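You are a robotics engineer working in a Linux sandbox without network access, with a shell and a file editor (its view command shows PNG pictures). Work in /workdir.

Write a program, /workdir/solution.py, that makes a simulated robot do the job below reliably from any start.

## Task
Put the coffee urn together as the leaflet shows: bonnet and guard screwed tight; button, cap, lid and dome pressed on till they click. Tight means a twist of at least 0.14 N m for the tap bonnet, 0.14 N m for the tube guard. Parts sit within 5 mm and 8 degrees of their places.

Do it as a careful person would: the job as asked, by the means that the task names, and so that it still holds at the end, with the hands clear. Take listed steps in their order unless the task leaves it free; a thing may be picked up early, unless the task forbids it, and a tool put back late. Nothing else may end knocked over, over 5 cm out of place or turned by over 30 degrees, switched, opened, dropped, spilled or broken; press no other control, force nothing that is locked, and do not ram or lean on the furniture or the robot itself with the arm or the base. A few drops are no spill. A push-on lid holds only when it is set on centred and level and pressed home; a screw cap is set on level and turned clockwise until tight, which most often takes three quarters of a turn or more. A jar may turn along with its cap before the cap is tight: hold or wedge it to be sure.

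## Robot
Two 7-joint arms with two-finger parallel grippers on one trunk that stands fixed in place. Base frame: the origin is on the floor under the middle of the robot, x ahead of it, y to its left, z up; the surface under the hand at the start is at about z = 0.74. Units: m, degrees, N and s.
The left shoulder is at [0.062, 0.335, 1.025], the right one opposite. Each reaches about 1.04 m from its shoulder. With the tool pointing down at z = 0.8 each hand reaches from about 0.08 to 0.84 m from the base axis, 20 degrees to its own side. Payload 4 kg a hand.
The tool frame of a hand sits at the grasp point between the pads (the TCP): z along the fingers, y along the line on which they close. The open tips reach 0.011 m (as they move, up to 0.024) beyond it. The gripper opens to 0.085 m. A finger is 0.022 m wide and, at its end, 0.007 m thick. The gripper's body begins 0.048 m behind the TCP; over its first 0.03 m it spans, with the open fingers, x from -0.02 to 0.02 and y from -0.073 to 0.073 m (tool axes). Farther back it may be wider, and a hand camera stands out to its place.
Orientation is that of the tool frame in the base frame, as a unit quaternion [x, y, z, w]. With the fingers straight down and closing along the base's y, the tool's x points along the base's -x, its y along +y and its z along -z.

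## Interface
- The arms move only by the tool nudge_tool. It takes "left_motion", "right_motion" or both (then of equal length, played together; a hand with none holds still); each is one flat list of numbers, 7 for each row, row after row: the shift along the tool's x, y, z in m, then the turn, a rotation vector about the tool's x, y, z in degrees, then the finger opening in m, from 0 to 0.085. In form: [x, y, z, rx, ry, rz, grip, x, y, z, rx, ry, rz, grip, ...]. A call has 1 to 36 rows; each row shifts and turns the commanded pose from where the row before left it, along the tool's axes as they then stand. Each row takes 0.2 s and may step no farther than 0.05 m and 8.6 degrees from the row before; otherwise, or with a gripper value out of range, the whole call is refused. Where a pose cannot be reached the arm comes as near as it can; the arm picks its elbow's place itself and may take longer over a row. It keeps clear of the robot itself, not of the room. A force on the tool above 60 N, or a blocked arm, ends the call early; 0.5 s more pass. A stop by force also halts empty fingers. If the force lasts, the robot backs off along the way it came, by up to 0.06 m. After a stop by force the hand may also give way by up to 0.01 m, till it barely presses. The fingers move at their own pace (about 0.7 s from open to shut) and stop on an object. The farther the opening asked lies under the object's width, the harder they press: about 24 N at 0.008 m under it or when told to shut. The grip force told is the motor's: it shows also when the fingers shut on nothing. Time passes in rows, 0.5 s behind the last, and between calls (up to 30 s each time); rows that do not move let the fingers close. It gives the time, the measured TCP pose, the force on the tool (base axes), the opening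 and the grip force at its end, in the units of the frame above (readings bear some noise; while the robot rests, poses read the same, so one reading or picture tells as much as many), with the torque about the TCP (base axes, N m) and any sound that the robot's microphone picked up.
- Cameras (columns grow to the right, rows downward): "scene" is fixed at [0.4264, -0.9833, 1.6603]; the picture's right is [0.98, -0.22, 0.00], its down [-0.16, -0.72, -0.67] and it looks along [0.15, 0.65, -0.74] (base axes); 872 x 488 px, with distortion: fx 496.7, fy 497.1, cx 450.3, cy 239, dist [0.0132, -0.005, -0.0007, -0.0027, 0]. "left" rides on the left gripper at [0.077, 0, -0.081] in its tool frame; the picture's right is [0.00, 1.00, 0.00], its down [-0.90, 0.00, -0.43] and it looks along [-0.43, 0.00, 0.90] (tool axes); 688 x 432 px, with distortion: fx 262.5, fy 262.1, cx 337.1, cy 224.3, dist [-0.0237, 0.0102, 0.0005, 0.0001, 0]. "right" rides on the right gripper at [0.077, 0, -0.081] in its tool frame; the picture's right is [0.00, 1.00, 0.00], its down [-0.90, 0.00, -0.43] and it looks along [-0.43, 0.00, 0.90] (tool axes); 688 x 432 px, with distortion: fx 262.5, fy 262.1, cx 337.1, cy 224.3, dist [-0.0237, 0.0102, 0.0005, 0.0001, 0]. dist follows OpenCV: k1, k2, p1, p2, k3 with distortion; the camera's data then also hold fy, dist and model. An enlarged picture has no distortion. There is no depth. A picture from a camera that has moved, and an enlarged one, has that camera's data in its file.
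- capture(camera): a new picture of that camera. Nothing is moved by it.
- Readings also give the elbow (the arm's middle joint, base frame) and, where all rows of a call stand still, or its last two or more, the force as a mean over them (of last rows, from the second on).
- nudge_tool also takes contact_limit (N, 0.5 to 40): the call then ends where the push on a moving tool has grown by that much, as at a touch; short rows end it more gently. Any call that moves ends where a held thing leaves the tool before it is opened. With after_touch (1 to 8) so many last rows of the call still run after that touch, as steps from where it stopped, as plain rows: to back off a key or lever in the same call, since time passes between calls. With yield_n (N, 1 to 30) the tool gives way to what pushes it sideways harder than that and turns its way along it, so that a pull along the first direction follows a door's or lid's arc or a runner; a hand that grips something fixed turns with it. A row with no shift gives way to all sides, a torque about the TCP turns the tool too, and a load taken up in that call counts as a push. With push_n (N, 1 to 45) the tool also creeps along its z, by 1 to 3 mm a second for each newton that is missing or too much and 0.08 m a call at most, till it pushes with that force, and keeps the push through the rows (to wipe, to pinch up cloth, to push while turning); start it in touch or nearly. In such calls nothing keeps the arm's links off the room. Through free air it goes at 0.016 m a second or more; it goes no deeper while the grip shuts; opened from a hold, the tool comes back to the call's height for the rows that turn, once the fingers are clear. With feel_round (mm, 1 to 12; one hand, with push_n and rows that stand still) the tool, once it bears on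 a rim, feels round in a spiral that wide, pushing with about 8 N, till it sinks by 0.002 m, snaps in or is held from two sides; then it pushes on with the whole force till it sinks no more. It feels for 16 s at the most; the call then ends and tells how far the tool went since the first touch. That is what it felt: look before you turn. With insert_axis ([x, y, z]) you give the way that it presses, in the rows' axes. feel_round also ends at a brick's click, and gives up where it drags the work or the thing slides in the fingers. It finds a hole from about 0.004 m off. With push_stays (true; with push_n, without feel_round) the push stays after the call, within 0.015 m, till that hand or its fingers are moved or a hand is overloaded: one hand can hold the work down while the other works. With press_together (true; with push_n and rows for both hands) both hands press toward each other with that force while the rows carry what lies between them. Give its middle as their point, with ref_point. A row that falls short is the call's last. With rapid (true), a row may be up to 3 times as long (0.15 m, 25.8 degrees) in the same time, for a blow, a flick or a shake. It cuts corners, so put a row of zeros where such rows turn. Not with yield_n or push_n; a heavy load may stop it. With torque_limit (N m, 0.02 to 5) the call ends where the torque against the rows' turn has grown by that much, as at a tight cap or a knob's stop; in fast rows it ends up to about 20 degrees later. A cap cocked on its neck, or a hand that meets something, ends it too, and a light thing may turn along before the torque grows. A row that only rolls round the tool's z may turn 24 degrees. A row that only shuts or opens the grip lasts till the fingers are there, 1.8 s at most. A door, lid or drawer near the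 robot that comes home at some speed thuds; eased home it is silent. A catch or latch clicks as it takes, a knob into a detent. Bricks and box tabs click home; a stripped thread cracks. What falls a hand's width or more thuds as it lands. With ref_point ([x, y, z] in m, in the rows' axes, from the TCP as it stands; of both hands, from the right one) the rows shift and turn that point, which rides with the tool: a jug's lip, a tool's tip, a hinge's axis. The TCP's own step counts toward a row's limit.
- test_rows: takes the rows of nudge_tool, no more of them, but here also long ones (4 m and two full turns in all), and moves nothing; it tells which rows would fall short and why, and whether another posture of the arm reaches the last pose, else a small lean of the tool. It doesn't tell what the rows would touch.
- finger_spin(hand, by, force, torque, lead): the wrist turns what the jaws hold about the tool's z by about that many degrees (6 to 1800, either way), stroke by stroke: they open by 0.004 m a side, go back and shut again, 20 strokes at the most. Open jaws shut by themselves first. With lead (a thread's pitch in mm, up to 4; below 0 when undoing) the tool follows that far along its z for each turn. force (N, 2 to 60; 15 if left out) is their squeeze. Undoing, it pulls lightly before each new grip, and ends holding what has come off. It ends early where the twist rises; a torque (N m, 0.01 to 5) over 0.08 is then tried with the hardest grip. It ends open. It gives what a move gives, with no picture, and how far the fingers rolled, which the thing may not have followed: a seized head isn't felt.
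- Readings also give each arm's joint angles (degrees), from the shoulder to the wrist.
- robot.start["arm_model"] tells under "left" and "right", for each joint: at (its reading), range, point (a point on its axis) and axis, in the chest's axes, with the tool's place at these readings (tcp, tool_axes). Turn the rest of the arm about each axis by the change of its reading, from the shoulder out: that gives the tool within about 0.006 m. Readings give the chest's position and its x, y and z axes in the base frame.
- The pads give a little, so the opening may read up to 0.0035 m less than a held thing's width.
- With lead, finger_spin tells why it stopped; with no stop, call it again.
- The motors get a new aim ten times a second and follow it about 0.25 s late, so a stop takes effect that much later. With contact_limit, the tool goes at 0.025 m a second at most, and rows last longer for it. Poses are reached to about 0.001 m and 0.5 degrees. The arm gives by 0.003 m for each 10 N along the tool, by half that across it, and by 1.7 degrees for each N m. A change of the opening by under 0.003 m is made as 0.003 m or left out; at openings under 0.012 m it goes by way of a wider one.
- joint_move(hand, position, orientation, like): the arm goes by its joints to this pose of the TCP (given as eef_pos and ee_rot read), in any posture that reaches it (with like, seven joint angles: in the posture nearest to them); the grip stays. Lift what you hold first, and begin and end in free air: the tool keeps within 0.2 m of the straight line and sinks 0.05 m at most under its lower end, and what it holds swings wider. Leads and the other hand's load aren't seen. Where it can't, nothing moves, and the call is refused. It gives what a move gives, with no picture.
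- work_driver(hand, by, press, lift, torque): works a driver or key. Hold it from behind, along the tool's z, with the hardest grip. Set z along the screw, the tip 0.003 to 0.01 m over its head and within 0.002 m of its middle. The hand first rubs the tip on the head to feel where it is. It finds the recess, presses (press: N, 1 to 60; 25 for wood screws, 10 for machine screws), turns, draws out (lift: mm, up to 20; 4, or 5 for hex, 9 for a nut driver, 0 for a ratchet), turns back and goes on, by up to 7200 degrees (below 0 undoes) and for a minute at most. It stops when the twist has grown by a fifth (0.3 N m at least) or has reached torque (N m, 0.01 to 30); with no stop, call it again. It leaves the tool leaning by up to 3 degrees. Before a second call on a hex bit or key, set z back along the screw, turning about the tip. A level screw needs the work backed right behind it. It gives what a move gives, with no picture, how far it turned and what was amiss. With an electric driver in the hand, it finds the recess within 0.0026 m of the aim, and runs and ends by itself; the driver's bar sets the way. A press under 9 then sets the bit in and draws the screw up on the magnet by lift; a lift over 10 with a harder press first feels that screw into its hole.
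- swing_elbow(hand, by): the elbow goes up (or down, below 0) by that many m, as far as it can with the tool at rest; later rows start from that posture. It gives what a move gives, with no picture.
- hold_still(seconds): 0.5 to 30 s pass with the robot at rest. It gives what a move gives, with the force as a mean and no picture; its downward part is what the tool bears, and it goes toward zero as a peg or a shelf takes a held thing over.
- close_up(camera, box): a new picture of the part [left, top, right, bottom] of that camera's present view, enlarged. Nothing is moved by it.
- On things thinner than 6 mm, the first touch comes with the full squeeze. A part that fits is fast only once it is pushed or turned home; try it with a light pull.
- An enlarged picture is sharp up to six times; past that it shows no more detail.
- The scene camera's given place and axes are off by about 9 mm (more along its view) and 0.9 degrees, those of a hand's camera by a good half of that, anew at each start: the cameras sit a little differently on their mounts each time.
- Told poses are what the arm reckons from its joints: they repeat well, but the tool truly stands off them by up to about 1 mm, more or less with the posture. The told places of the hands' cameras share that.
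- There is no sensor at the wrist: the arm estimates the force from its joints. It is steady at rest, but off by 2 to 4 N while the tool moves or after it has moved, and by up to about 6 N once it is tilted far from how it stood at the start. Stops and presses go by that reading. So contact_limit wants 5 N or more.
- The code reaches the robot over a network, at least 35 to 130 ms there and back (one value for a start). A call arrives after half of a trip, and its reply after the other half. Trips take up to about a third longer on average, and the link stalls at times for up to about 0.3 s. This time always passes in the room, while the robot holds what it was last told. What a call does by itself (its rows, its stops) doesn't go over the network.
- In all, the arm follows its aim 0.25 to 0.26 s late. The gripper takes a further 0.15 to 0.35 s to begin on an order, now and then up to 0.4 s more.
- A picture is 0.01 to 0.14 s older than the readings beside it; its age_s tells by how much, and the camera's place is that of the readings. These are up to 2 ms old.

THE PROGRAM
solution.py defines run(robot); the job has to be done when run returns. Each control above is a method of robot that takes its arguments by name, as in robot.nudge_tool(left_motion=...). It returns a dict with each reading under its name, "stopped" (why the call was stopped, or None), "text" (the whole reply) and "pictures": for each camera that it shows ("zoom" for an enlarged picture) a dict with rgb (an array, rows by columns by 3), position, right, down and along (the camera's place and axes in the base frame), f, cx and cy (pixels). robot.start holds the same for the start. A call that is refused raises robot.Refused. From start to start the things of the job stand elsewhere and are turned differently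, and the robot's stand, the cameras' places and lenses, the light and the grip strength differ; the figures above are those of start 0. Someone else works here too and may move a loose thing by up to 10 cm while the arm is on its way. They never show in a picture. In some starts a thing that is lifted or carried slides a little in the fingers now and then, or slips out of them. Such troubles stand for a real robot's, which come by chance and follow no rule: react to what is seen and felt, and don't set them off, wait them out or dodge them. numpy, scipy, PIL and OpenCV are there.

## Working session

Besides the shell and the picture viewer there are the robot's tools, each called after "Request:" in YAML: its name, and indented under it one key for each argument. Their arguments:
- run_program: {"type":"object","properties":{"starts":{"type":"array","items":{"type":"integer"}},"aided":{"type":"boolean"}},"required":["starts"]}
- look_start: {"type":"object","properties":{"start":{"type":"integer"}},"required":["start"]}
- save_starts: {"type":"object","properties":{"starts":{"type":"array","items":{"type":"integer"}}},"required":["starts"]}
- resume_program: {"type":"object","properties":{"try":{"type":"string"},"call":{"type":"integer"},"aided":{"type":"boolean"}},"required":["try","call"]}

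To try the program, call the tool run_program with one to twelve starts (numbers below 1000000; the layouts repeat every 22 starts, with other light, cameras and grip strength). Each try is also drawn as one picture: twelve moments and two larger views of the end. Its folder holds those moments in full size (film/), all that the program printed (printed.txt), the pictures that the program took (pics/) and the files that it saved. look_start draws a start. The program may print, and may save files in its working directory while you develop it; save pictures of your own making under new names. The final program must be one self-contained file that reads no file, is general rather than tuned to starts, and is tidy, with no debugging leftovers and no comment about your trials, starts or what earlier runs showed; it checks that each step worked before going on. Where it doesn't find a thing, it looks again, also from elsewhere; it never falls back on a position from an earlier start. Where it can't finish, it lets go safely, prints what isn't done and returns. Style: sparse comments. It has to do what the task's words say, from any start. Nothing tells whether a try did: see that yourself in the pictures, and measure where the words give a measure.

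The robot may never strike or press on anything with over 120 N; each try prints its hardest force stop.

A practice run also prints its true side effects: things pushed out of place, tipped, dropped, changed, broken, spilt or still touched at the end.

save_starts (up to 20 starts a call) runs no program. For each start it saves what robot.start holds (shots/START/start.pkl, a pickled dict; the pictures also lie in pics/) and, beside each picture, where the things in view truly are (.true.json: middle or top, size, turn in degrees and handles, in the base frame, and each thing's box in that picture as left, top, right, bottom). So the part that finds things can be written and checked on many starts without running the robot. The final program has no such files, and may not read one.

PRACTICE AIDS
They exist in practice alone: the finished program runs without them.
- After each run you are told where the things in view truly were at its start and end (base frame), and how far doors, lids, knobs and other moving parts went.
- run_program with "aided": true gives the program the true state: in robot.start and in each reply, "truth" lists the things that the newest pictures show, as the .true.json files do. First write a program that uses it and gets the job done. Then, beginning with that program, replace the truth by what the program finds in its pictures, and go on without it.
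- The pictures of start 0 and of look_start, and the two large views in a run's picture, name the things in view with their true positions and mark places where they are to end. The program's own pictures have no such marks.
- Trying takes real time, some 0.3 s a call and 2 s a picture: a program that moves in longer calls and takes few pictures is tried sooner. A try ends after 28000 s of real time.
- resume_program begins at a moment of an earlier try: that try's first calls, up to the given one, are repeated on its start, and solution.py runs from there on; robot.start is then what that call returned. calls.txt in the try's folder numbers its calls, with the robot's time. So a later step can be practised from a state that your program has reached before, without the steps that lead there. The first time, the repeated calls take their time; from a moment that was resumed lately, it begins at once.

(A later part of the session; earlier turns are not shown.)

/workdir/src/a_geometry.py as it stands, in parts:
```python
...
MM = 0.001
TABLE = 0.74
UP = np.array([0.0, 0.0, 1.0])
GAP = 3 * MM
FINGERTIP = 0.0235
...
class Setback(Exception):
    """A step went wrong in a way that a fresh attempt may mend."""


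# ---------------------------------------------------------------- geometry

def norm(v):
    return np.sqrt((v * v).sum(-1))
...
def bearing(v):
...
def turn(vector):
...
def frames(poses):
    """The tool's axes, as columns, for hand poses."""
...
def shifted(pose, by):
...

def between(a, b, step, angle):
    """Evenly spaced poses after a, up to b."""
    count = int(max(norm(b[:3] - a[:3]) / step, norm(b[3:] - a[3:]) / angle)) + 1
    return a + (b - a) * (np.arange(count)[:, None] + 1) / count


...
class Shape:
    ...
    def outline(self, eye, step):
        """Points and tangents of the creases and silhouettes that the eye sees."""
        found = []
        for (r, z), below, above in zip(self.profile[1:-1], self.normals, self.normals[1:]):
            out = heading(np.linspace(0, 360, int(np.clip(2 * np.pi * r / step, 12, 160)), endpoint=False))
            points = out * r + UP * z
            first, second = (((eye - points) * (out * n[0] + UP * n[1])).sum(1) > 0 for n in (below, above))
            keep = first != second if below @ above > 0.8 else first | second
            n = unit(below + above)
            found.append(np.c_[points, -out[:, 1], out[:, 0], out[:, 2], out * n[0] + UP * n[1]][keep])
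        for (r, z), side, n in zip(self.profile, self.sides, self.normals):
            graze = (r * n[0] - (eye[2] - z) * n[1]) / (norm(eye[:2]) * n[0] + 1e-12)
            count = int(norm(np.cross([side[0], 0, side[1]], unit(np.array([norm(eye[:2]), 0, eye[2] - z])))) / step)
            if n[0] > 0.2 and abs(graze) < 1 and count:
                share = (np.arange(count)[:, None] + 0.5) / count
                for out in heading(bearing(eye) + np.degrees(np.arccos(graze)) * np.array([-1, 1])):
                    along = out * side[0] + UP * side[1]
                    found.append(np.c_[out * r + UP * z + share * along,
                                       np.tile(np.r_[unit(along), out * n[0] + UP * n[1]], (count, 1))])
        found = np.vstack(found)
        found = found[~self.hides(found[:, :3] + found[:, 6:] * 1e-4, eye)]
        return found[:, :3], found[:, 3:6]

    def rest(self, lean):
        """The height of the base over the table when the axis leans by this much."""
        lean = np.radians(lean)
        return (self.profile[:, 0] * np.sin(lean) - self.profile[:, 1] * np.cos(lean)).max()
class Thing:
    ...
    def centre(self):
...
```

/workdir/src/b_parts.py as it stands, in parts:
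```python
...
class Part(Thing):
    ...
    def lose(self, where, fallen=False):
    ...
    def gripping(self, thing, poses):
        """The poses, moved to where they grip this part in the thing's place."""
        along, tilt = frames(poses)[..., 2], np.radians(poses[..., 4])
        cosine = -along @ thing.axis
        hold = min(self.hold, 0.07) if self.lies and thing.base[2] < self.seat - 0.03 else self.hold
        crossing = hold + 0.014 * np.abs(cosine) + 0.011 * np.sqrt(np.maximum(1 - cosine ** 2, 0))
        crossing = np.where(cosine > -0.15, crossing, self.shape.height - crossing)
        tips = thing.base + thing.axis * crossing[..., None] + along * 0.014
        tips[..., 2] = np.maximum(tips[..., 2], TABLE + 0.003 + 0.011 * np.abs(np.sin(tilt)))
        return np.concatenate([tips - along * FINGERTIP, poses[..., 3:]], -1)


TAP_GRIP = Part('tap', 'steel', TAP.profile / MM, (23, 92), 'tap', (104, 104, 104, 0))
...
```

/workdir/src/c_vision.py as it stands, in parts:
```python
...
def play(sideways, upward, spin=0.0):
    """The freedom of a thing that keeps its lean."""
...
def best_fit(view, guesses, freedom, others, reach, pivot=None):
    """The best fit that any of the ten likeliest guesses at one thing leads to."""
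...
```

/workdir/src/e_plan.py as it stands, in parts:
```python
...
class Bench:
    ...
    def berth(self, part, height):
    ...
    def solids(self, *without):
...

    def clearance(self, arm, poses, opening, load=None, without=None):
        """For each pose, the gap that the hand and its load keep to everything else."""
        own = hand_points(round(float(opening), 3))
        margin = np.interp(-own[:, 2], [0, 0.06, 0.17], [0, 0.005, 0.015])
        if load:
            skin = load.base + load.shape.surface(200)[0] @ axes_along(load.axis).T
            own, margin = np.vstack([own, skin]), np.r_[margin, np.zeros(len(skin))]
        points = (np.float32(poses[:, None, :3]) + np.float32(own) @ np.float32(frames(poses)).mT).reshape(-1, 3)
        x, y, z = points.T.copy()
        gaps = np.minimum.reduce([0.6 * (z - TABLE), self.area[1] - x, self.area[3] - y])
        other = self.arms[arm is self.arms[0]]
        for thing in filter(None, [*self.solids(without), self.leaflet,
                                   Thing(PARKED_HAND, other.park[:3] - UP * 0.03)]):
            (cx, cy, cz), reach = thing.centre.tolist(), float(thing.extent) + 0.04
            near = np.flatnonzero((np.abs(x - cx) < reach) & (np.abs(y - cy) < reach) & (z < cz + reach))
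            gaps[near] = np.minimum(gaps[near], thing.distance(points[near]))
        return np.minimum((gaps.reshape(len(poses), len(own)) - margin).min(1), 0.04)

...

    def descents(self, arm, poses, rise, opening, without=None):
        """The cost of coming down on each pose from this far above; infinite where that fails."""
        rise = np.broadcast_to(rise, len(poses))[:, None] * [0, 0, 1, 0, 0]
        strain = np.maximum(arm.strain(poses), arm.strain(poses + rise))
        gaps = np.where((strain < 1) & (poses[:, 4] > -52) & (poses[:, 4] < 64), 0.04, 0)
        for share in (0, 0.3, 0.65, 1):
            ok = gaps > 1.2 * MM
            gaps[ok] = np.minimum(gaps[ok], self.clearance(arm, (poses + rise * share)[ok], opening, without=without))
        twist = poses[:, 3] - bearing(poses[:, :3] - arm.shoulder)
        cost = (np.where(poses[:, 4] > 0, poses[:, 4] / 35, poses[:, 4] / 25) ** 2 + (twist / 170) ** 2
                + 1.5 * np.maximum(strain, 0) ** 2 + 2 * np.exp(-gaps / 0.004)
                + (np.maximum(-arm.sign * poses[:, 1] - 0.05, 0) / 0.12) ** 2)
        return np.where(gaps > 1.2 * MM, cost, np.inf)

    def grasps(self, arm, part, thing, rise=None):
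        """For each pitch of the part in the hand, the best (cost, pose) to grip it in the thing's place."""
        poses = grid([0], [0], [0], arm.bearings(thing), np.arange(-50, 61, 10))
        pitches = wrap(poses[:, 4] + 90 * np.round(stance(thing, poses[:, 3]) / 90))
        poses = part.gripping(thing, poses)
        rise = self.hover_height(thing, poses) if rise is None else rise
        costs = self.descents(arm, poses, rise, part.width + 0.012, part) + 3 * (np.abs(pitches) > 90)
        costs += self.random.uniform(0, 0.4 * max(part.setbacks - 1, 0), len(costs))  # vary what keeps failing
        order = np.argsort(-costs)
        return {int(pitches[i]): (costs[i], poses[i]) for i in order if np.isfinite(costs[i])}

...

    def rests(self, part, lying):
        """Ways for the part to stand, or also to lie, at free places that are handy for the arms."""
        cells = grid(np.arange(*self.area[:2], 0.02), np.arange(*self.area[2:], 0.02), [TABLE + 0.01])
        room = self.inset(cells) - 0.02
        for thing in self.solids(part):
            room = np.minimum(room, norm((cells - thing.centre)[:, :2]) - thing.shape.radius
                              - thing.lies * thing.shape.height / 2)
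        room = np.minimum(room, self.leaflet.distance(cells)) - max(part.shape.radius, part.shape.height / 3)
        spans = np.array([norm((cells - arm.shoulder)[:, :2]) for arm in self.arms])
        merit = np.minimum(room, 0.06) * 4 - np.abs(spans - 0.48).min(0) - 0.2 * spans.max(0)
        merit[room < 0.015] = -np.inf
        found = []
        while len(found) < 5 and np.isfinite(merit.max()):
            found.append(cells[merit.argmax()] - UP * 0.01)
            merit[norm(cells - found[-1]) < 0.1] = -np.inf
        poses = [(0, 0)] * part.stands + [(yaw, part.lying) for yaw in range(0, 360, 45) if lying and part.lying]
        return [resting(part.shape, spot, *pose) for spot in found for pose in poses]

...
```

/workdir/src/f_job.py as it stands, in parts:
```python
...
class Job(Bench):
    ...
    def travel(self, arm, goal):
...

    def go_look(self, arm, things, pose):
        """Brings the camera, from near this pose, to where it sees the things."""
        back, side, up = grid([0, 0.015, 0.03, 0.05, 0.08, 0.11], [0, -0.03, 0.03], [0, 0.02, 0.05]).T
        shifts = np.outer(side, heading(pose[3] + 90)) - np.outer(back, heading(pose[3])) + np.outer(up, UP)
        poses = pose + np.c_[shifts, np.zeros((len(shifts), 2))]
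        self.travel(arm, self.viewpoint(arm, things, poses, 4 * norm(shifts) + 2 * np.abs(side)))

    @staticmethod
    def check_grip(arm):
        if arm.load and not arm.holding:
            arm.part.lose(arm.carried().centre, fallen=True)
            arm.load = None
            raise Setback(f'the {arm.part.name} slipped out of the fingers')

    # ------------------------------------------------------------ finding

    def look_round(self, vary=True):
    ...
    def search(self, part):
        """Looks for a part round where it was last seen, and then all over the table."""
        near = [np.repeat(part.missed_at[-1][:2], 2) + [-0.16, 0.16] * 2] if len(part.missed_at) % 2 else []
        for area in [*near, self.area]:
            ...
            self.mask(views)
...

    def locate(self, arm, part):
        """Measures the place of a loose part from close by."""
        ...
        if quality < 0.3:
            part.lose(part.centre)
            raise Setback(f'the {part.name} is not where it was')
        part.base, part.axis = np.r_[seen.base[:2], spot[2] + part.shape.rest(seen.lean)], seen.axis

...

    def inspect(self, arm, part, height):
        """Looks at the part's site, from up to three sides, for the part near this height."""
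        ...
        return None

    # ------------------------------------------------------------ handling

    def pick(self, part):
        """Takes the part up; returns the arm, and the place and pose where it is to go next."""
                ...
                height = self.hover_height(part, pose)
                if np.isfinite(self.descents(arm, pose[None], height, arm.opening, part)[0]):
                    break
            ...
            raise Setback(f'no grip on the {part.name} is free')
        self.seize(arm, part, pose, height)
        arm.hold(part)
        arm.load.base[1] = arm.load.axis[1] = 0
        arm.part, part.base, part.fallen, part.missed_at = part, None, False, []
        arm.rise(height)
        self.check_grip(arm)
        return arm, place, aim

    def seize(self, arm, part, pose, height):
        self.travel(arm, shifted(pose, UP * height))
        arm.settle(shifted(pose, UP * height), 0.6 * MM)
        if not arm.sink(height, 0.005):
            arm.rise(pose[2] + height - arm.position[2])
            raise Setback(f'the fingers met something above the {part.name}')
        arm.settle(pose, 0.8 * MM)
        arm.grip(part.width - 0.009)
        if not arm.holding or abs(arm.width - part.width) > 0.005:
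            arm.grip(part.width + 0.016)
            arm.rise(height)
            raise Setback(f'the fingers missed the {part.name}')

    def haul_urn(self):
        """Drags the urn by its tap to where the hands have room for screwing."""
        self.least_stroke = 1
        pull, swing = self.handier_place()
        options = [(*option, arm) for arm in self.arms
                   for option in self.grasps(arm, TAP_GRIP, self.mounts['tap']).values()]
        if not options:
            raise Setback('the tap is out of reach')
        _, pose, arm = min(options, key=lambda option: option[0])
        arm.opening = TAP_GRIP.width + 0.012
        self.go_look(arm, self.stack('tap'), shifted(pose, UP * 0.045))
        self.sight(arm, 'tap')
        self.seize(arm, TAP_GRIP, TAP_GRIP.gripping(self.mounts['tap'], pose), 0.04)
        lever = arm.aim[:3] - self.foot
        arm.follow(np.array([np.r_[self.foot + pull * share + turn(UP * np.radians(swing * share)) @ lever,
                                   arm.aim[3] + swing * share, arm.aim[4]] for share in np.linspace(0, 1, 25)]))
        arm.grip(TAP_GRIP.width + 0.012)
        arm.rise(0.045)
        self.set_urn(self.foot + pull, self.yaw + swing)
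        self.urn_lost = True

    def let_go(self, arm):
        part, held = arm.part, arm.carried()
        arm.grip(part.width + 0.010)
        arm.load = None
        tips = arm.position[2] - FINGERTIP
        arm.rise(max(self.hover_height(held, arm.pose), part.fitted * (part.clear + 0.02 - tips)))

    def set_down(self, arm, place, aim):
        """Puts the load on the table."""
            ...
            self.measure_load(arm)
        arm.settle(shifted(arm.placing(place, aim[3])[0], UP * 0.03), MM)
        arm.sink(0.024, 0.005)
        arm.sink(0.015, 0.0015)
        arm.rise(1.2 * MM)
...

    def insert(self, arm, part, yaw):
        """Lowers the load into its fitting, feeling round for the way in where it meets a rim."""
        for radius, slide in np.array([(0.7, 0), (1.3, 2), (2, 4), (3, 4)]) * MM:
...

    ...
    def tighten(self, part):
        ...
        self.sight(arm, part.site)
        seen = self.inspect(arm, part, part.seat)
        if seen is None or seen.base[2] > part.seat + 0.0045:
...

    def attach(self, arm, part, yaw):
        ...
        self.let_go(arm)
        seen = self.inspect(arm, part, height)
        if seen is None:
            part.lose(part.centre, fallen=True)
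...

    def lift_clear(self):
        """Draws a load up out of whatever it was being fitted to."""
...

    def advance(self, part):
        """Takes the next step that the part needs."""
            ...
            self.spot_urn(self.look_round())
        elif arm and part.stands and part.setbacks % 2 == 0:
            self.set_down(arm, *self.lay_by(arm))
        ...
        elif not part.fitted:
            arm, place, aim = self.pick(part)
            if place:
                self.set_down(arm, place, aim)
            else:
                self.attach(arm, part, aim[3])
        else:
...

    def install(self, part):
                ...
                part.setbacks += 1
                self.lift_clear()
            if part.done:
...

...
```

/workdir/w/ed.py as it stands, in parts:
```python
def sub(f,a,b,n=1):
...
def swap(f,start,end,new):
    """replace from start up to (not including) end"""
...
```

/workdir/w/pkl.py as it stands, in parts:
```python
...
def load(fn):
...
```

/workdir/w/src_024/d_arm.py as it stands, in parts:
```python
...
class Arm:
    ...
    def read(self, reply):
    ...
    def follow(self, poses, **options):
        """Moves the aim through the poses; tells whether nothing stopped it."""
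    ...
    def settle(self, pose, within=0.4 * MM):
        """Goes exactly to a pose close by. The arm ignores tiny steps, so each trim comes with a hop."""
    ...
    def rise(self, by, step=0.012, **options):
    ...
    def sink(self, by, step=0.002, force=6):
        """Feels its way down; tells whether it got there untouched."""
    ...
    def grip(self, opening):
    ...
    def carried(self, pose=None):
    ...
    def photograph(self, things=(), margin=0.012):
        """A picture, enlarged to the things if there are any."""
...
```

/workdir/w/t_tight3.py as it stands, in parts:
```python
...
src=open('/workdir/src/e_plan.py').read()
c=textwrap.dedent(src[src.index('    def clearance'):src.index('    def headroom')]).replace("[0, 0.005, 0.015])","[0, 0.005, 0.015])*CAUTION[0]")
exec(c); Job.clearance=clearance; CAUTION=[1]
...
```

```bash
cd /workdir; python3 - <<'E'
exec(open('/workdir/w/ed.py').read())
# geometry
sub('a','''def between(a, b, step, angle):''','''def swung(pose, pivot, shift, degrees):
    """The pose after a turn about the vertical through a pivot, and a shift."""
    return np.r_[pivot + shift + turn(UP * np.radians(degrees)) @ (pose[:3] - pivot), pose[3] + degrees, pose[4]]


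def pinching(points, poses):
    """The poses, moved to where they have these points between their pads."""
    along = frames(poses)[..., 2]
    tips = points + along * 0.014
    tips[..., 2] = np.maximum(tips[..., 2], TABLE + 0.003 + 0.011 * norm(along[..., :2]))
    return np.concatenate([tips - along * FINGERTIP, poses[..., 3:]], -1)


def between(a, b, step, angle):''')
swap('b',"        along, tilt = frames(poses)[..., 2]","\n\nTAP_GRIP",'''        cosine = -frames(poses)[..., 2] @ thing.axis
        hold = min(self.hold, 0.07) if self.lies and thing.base[2] < TABLE + 0.04 else self.hold
        crossing = hold + 0.014 * np.abs(cosine) + 0.011 * np.sqrt(np.maximum(1 - cosine ** 2, 0))
        crossing = np.where(cosine > -0.15, crossing, self.shape.height - crossing)
        return pinching(thing.base + thing.axis * crossing[..., None], poses)
''')
# planner
sub('e','''    def clearance(self, arm, poses, opening, load=None, without=None):''','''    def clearance(self, arm, poses, opening, load=None, without=None, caution=1.0):''')
sub('e',"[0, 0.005, 0.015])","[0, 0.005, 0.015]) * caution")
sub('e',"def descents(self, arm, poses, rise, opening, without=None):","def descents(self, arm, poses, rise, opening, **options):")
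sub('e',"opening, without=without))","opening, **options))")
sub('e',"part.width + 0.012, part) + 3","part.width + 0.012, without=part) + 3")
sub('e',"part.width + 0.012, part)\n","part.width + 0.012, without=part)\n")
sub('f',"height, arm.opening, part)[0]","height, arm.opening, without=part)[0]")
sub('e','''    @staticmethod
    def hover_height''','''    def odd_grasp(self, part):
        """The best (arm, pose, opening) to grip the part at any angle and place, with thin margins; or None."""
        best = np.inf, None
        for arm, spare in product(self.arms, (0.010, 0.018)):
            yaws, tilts, shares = self.random.uniform([-150, -50, 0.15], [150, 60, 0.85], (1200, 3)).T
            poses = np.c_[np.zeros((len(yaws), 3)), bearing(part.centre - arm.shoulder) + yaws, tilts]
            poses = pinching(part.base + np.outer(shares, part.axis) * part.shape.height, poses)
            costs = self.descents(arm, poses, self.hover_height(part, poses), part.width + spare, caution=0.35)
            costs += 2 * np.abs(shares - 0.5) + np.abs(frames(poses)[..., 1] @ part.axis)
            best = min(best, (costs.min(), (arm, poses[costs.argmin()], part.width + spare)), key=lambda o: o[0])
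        return best[1]

    @staticmethod
    def hover_height''')
sub('e','''    def rests(self, part, lying):
        """Ways for the part to stand, or also to lie, at free places that are handy for the arms."""
''','''    def free_spots(self, part):
        """Places on the table, handy for the arms, with room for the part."""
''')
sub('e','''        poses = [(0, 0)] * part.stands''','''        return found

    def rests(self, part, lying):
        """Ways for the part to stand, or also to lie, at the free spots."""
        poses = [(0, 0)] * part.stands''')
sub('e',"for spot in found for pose","for spot in self.free_spots(part) for pose")
sub('e','''        part.lose(part.centre)
        raise Setback(f'no hand can bring the {part.name} to the urn')
''','''        raise Cramped(f'no hand can bring the {part.name} to the urn')
''')
sub('a','''fresh attempt may mend."""
''','''fresh attempt may mend."""


class Cramped(Setback):
    """A part lies where the hands cannot get at it properly."""
''')
# job
sub('f','''            arm.load = None
            raise Setback(f'the {arm.part.name} slipped''','''            arm.load = None
            arm.grip(arm.part.width + 0.010)
            raise Setback(f'the {arm.part.name} slipped''')
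sub('f','''        """Looks for a part round where it was last seen, and then all over the table."""
''','''        """Looks for a part on its site or round it, where it was last seen, and then all over the table."""
        site = self.site(part.site)
        if part.missed_at and norm((part.missed_at[-1] - site)[:2]) < 0.03:
            arm = min(self.arms, key=lambda arm: norm(arm.position - site))
            seen = self.inspect(arm, part, np.arange(part.seat, part.meet + GAP, 0.004), 0.55)
            if seen and seen.base[2] > part.seat - 0.0025:
                part.fitted, part.fallen = part.finish == 'set' and seen.base[2] < part.seat + 0.005, False
                part.base, part.axis = np.r_[site[:2], part.seat] if part.fitted else seen.base, UP
                return
''')
swap('f',"    def inspect(self, arm, part, height):","    # ------------------------------------------------------------ handling",'''    def inspect(self, arm, part, heights, need=0.3):
        """Looks at the part's site, from up to three sides, for the part near one of these heights."""
        berths, pose = [self.berth(part, height) for height in heights], shifted(arm.pose, UP * 0.005)
        for twist in (0, 50, -50):
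            with suppress(Setback):
                self.go_look(arm, berths[:1], pose + [0, 0, 0.02 * abs(twist) / 50, twist, 0])
                view = arm.photograph(berths, 0.015)
                seen, quality = best_fit(view, berths, play(0.002, 0.002), self.solids(part), 0.005)
                if quality > need and norm((seen.base - berths[0].base)[:2]) < 0.005:
                    return seen
        return None

''')
sub('f',"self.inspect(arm, part, part.seat)","self.inspect(arm, part, [part.seat])")
sub('f',"self.inspect(arm, part, height)\n","self.inspect(arm, part, [height])\n")
swap('f',"        self.seize(arm, part, pose, height)\n","    def haul_urn",'''        self.seize(arm, part, pose, height)
        self.take_up(arm, part, height)
        arm.load.base[1] = arm.load.axis[1] = 0
        return arm, place, aim

    def seize(self, arm, part, pose, height, squarely=True):
        opening = arm.opening
        self.travel(arm, shifted(pose, UP * height))
        arm.settle(shifted(pose, UP * height), 0.6 * MM)
        if not arm.sink(height, 0.005):
            arm.rise(pose[2] + height - arm.position[2])
            raise Setback(f'the fingers met something above the {part.name}')
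        arm.settle(pose, 0.8 * MM)
        arm.grip((part.width - 0.009) * squarely)
        if not arm.holding or squarely and abs(arm.width - part.width) > 0.005:
            arm.grip(opening)
            arm.rise(height)
            raise Setback(f'the fingers missed the {part.name}')

    def take_up(self, arm, part, height):
        arm.hold(part)
        arm.part, part.base, part.fallen, part.missed_at = part, None, False, []
        arm.rise(height)
        self.check_grip(arm)

    def make_room(self, wanted):
        """Moves a part that is hard to get at, or else the tallest one beside it, out into the open."""
        nook = wanted.centre
        near = [part for part in self.parts if part.base is not None and not part.fitted
                and (part.stands or part.lies) and norm(part.centre - nook) < 0.17]
        for part in sorted(near, key=lambda part: (part is not wanted, -part.centre[2])):
            if grasp := self.odd_grasp(part):
                break
        else:
            wanted.lose(nook)
            raise Setback(f'no hand can get at the {wanted.name}')
        (arm, pose, arm.opening), before = grasp, part.centre
        height = self.hover_height(part, pose)
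        self.go_look(arm, [part], shifted(pose, UP * height))
        self.locate(arm, part)
        pose = shifted(pose, (part.centre - before) * [1, 1, 0])
        goals = np.array([swung(pose, part.centre, (spot - part.centre) * [1, 1, 0], degrees)
                          for spot in self.free_spots(part) if norm(spot - nook) > 0.14 - 0.08 * (part is wanted)
                          for degrees in range(-90, 91, 30)]).reshape(-1, 5)
        costs = self.descents(arm, goals, height, arm.opening, without=part)
        if norm(part.centre - before) > 0.008 or not np.isfinite(costs).any():
            raise Setback(f'the {part.name} cannot be moved as planned')
        self.seize(arm, part, pose, height, squarely=False)
        self.take_up(arm, part, height)
        self.travel(arm, shifted(goals[costs.argmin()], UP * 0.03))
        self.touch_down(arm, arm.carried(goals[costs.argmin()]))
        part.fallen = True

''')
swap('f',"        lever = arm.aim[:3] - self.foot\n","        arm.grip(TAP_GRIP.width + 0.012)\n        arm.rise(0.045)","""        arm.follow(np.array([swung(arm.aim, self.foot, pull * share, swing * share) for share in np.arange(25) / 24]))
""")
sub('f','''        arm.grip(part.width + 0.010)
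        arm.load = None
''','''        arm.grip(arm.width + 0.0105)
        arm.load = None
''')
sub('f','''    def set_down(self, arm, place, aim):''','''    def touch_down(self, arm, place):
        """Lowers the load the last three centimetres to its place on the table."""
        arm.sink(0.024, 0.005)
        arm.sink(0.015, 0.0015)
        arm.rise(1.2 * MM)
        self.check_grip(arm)
        arm.part.base, arm.part.axis = np.r_[arm.carried().base[:2], place.base[2]], place.axis
        self.let_go(arm)

    def set_down(self, arm, place, aim):''')
swap('f',"UP * 0.03), MM)\n","\n    def insert(","UP * 0.03), MM)\n        self.touch_down(arm, place)\n")
swap('f',"    def lift_clear(self):","    def advance",'''    def lift_clear(self, part):
        """Draws a hand, and any load, up out of the part's site."""
        for arm in self.arms:
            low = arm.carried().base if arm.load else arm.position + arm.axes[:, 2] * FINGERTIP - UP * part.hold
            if norm((low - self.site(part.site))[:2]) < 0.015:
                arm.rise(max(0, part.clear + 0.015 - low[2]), 0.005)

''')
sub('f',"self.lift_clear()","self.lift_clear(part)")
sub('f',"elif arm and part.stands and part.setbacks % 2 == 0:","elif arm and (arm.part is not part or part.stands and part.setbacks % 2 == 0):")
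sub('f','''            arm, place, aim = self.pick(part)
            if place:''','''            try:
                arm, place, aim = self.pick(part)
            except Cramped:
                return self.make_room(part)
            if place:''')
E
sed -n '/def pick/,/def haul_urn/p' src/f_job.py | head -30; sed -n '/def haul_urn/,/def insert/p;/def lift_clear/,/def prepare/p' src/f_job.py
```

```text
    def pick(self, part):
        """Takes the part up; returns the arm, and the place and pose where it is to go next."""
        for _ in range(4):
            arm, pose, place, aim = self.plan(part)
            arm.opening, before = part.width + 0.012, part.copy()
            self.go_look(arm, [part], shifted(pose, UP * self.hover_height(part, pose)))
            self.locate(arm, part)
            if norm(part.base - before.base) < 0.008 and part.axis @ before.axis > 0.97:
                pose[3] += wrap(bearing(part.axis) - bearing(before.axis)) * part.lies
                pose = part.gripping(part, pose)
                height = self.hover_height(part, pose)
                if np.isfinite(self.descents(arm, pose[None], height, arm.opening, without=part)[0]):
                    break
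        else:
            raise Setback(f'no grip on the {part.name} is free')
        self.seize(arm, part, pose, height)
        self.take_up(arm, part, height)
        arm.load.base[1] = arm.load.axis[1] = 0
        return arm, place, aim

    def seize(self, arm, part, pose, height, squarely=True):
        opening = arm.opening
        self.travel(arm, shifted(pose, UP * height))
        arm.settle(shifted(pose, UP * height), 0.6 * MM)
        if not arm.sink(height, 0.005):
            arm.rise(pose[2] + height - arm.position[2])
            raise Setback(f'the fingers met something above the {part.name}')
        arm.settle(pose, 0.8 * MM)
        arm.grip((part.width - 0.009) * squarely)
        if not arm.holding or squarely and abs(arm.width - part.width) > 0.005:
    def haul_urn(self):
        """Drags the urn by its tap to where the hands have room for screwing."""
        self.least_stroke = 1
        pull, swing = self.handier_place()
        options = [(*option, arm) for arm in self.arms
                   for option in self.grasps(arm, TAP_GRIP, self.mounts['tap']).values()]
        if not options:
            raise Setback('the tap is out of reach')
        _, pose, arm = min(options, key=lambda option: option[0])
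        arm.opening = TAP_GRIP.width + 0.012
        self.go_look(arm, self.stack('tap'), shifted(pose, UP * 0.045))
        self.sight(arm, 'tap')
        self.seize(arm, TAP_GRIP, TAP_GRIP.gripping(self.mounts['tap'], pose), 0.04)
        arm.follow(np.array([swung(arm.aim, self.foot, pull * share, swing * share) for share in np.arange(25) / 24]))
        arm.grip(TAP_GRIP.width + 0.012)
        arm.rise(0.045)
        self.set_urn(self.foot + pull, self.yaw + swing)
        self.urn_lost = True

    def let_go(self, arm):
        part, held = arm.part, arm.carried()
        arm.grip(arm.width + 0.0105)
        arm.load = None
        tips = arm.position[2] - FINGERTIP
        arm.rise(max(self.hover_height(held, arm.pose), part.fitted * (part.clear + 0.02 - tips)))

    def touch_down(self, arm, place):
        """Lowers the load the last three centimetres to its place on the table."""
        arm.sink(0.024, 0.005)
        arm.sink(0.015, 0.0015)
        arm.rise(1.2 * MM)
        self.check_grip(arm)
        arm.part.base, arm.part.axis = np.r_[arm.carried().base[:2], place.base[2]], place.axis
        self.let_go(arm)

    def set_down(self, arm, place, aim):
        """Puts the load on the table."""
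        self.travel(arm, shifted(arm.placing(place, aim[3])[0], UP * 0.035))
        with suppress(Setback):
            self.measure_load(arm)
        arm.settle(shifted(arm.placing(place, aim[3])[0], UP * 0.03), MM)
        self.touch_down(arm, place)

    def insert(self, arm, part, yaw):
    def lift_clear(self, part):
        """Draws a hand, and any load, up out of the part's site."""
        for arm in self.arms:
            low = arm.carried().base if arm.load else arm.position + arm.axes[:, 2] * FINGERTIP - UP * part.hold
            if norm((low - self.site(part.site))[:2]) < 0.015:
                arm.rise(max(0, part.clear + 0.015 - low[2]), 0.005)

    def advance(self, part):
        """Takes the next step that the part needs."""
        arm = next((arm for arm in self.arms if arm.load), None)
        if self.urn_lost:
            self.spot_urn(self.look_round())
        elif arm and (arm.part is not part or part.stands and part.setbacks % 2 == 0):
            self.set_down(arm, *self.lay_by(arm))
        elif arm:
            self.attach(arm, part, arm.pose[3])
        elif part.base is None:
            self.search(part)
        elif len(self.stack('tap')) == 1 and self.leeway() < self.least_stroke:
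            self.haul_urn()
        elif not part.fitted:
            try:
                arm, place, aim = self.pick(part)
            except Cramped:
                return self.make_room(part)
            if place:
                self.set_down(arm, place, aim)
            else:
                self.attach(arm, part, aim[3])
        else:
            if part.finish == 'screw':
                self.tighten(part)
            part.done = True

    def install(self, part):
        for _ in range(30):
            try:
                self.advance(part)
            except Setback as setback:
                print(f'Trying again: {setback}.')
                part.setbacks += 1
                self.lift_clear(part)
            if part.done:
                return
            if part.setbacks > 11:
                break
        raise Setback(f'the {part.name} could not be fitted')

    def prepare(self):
```

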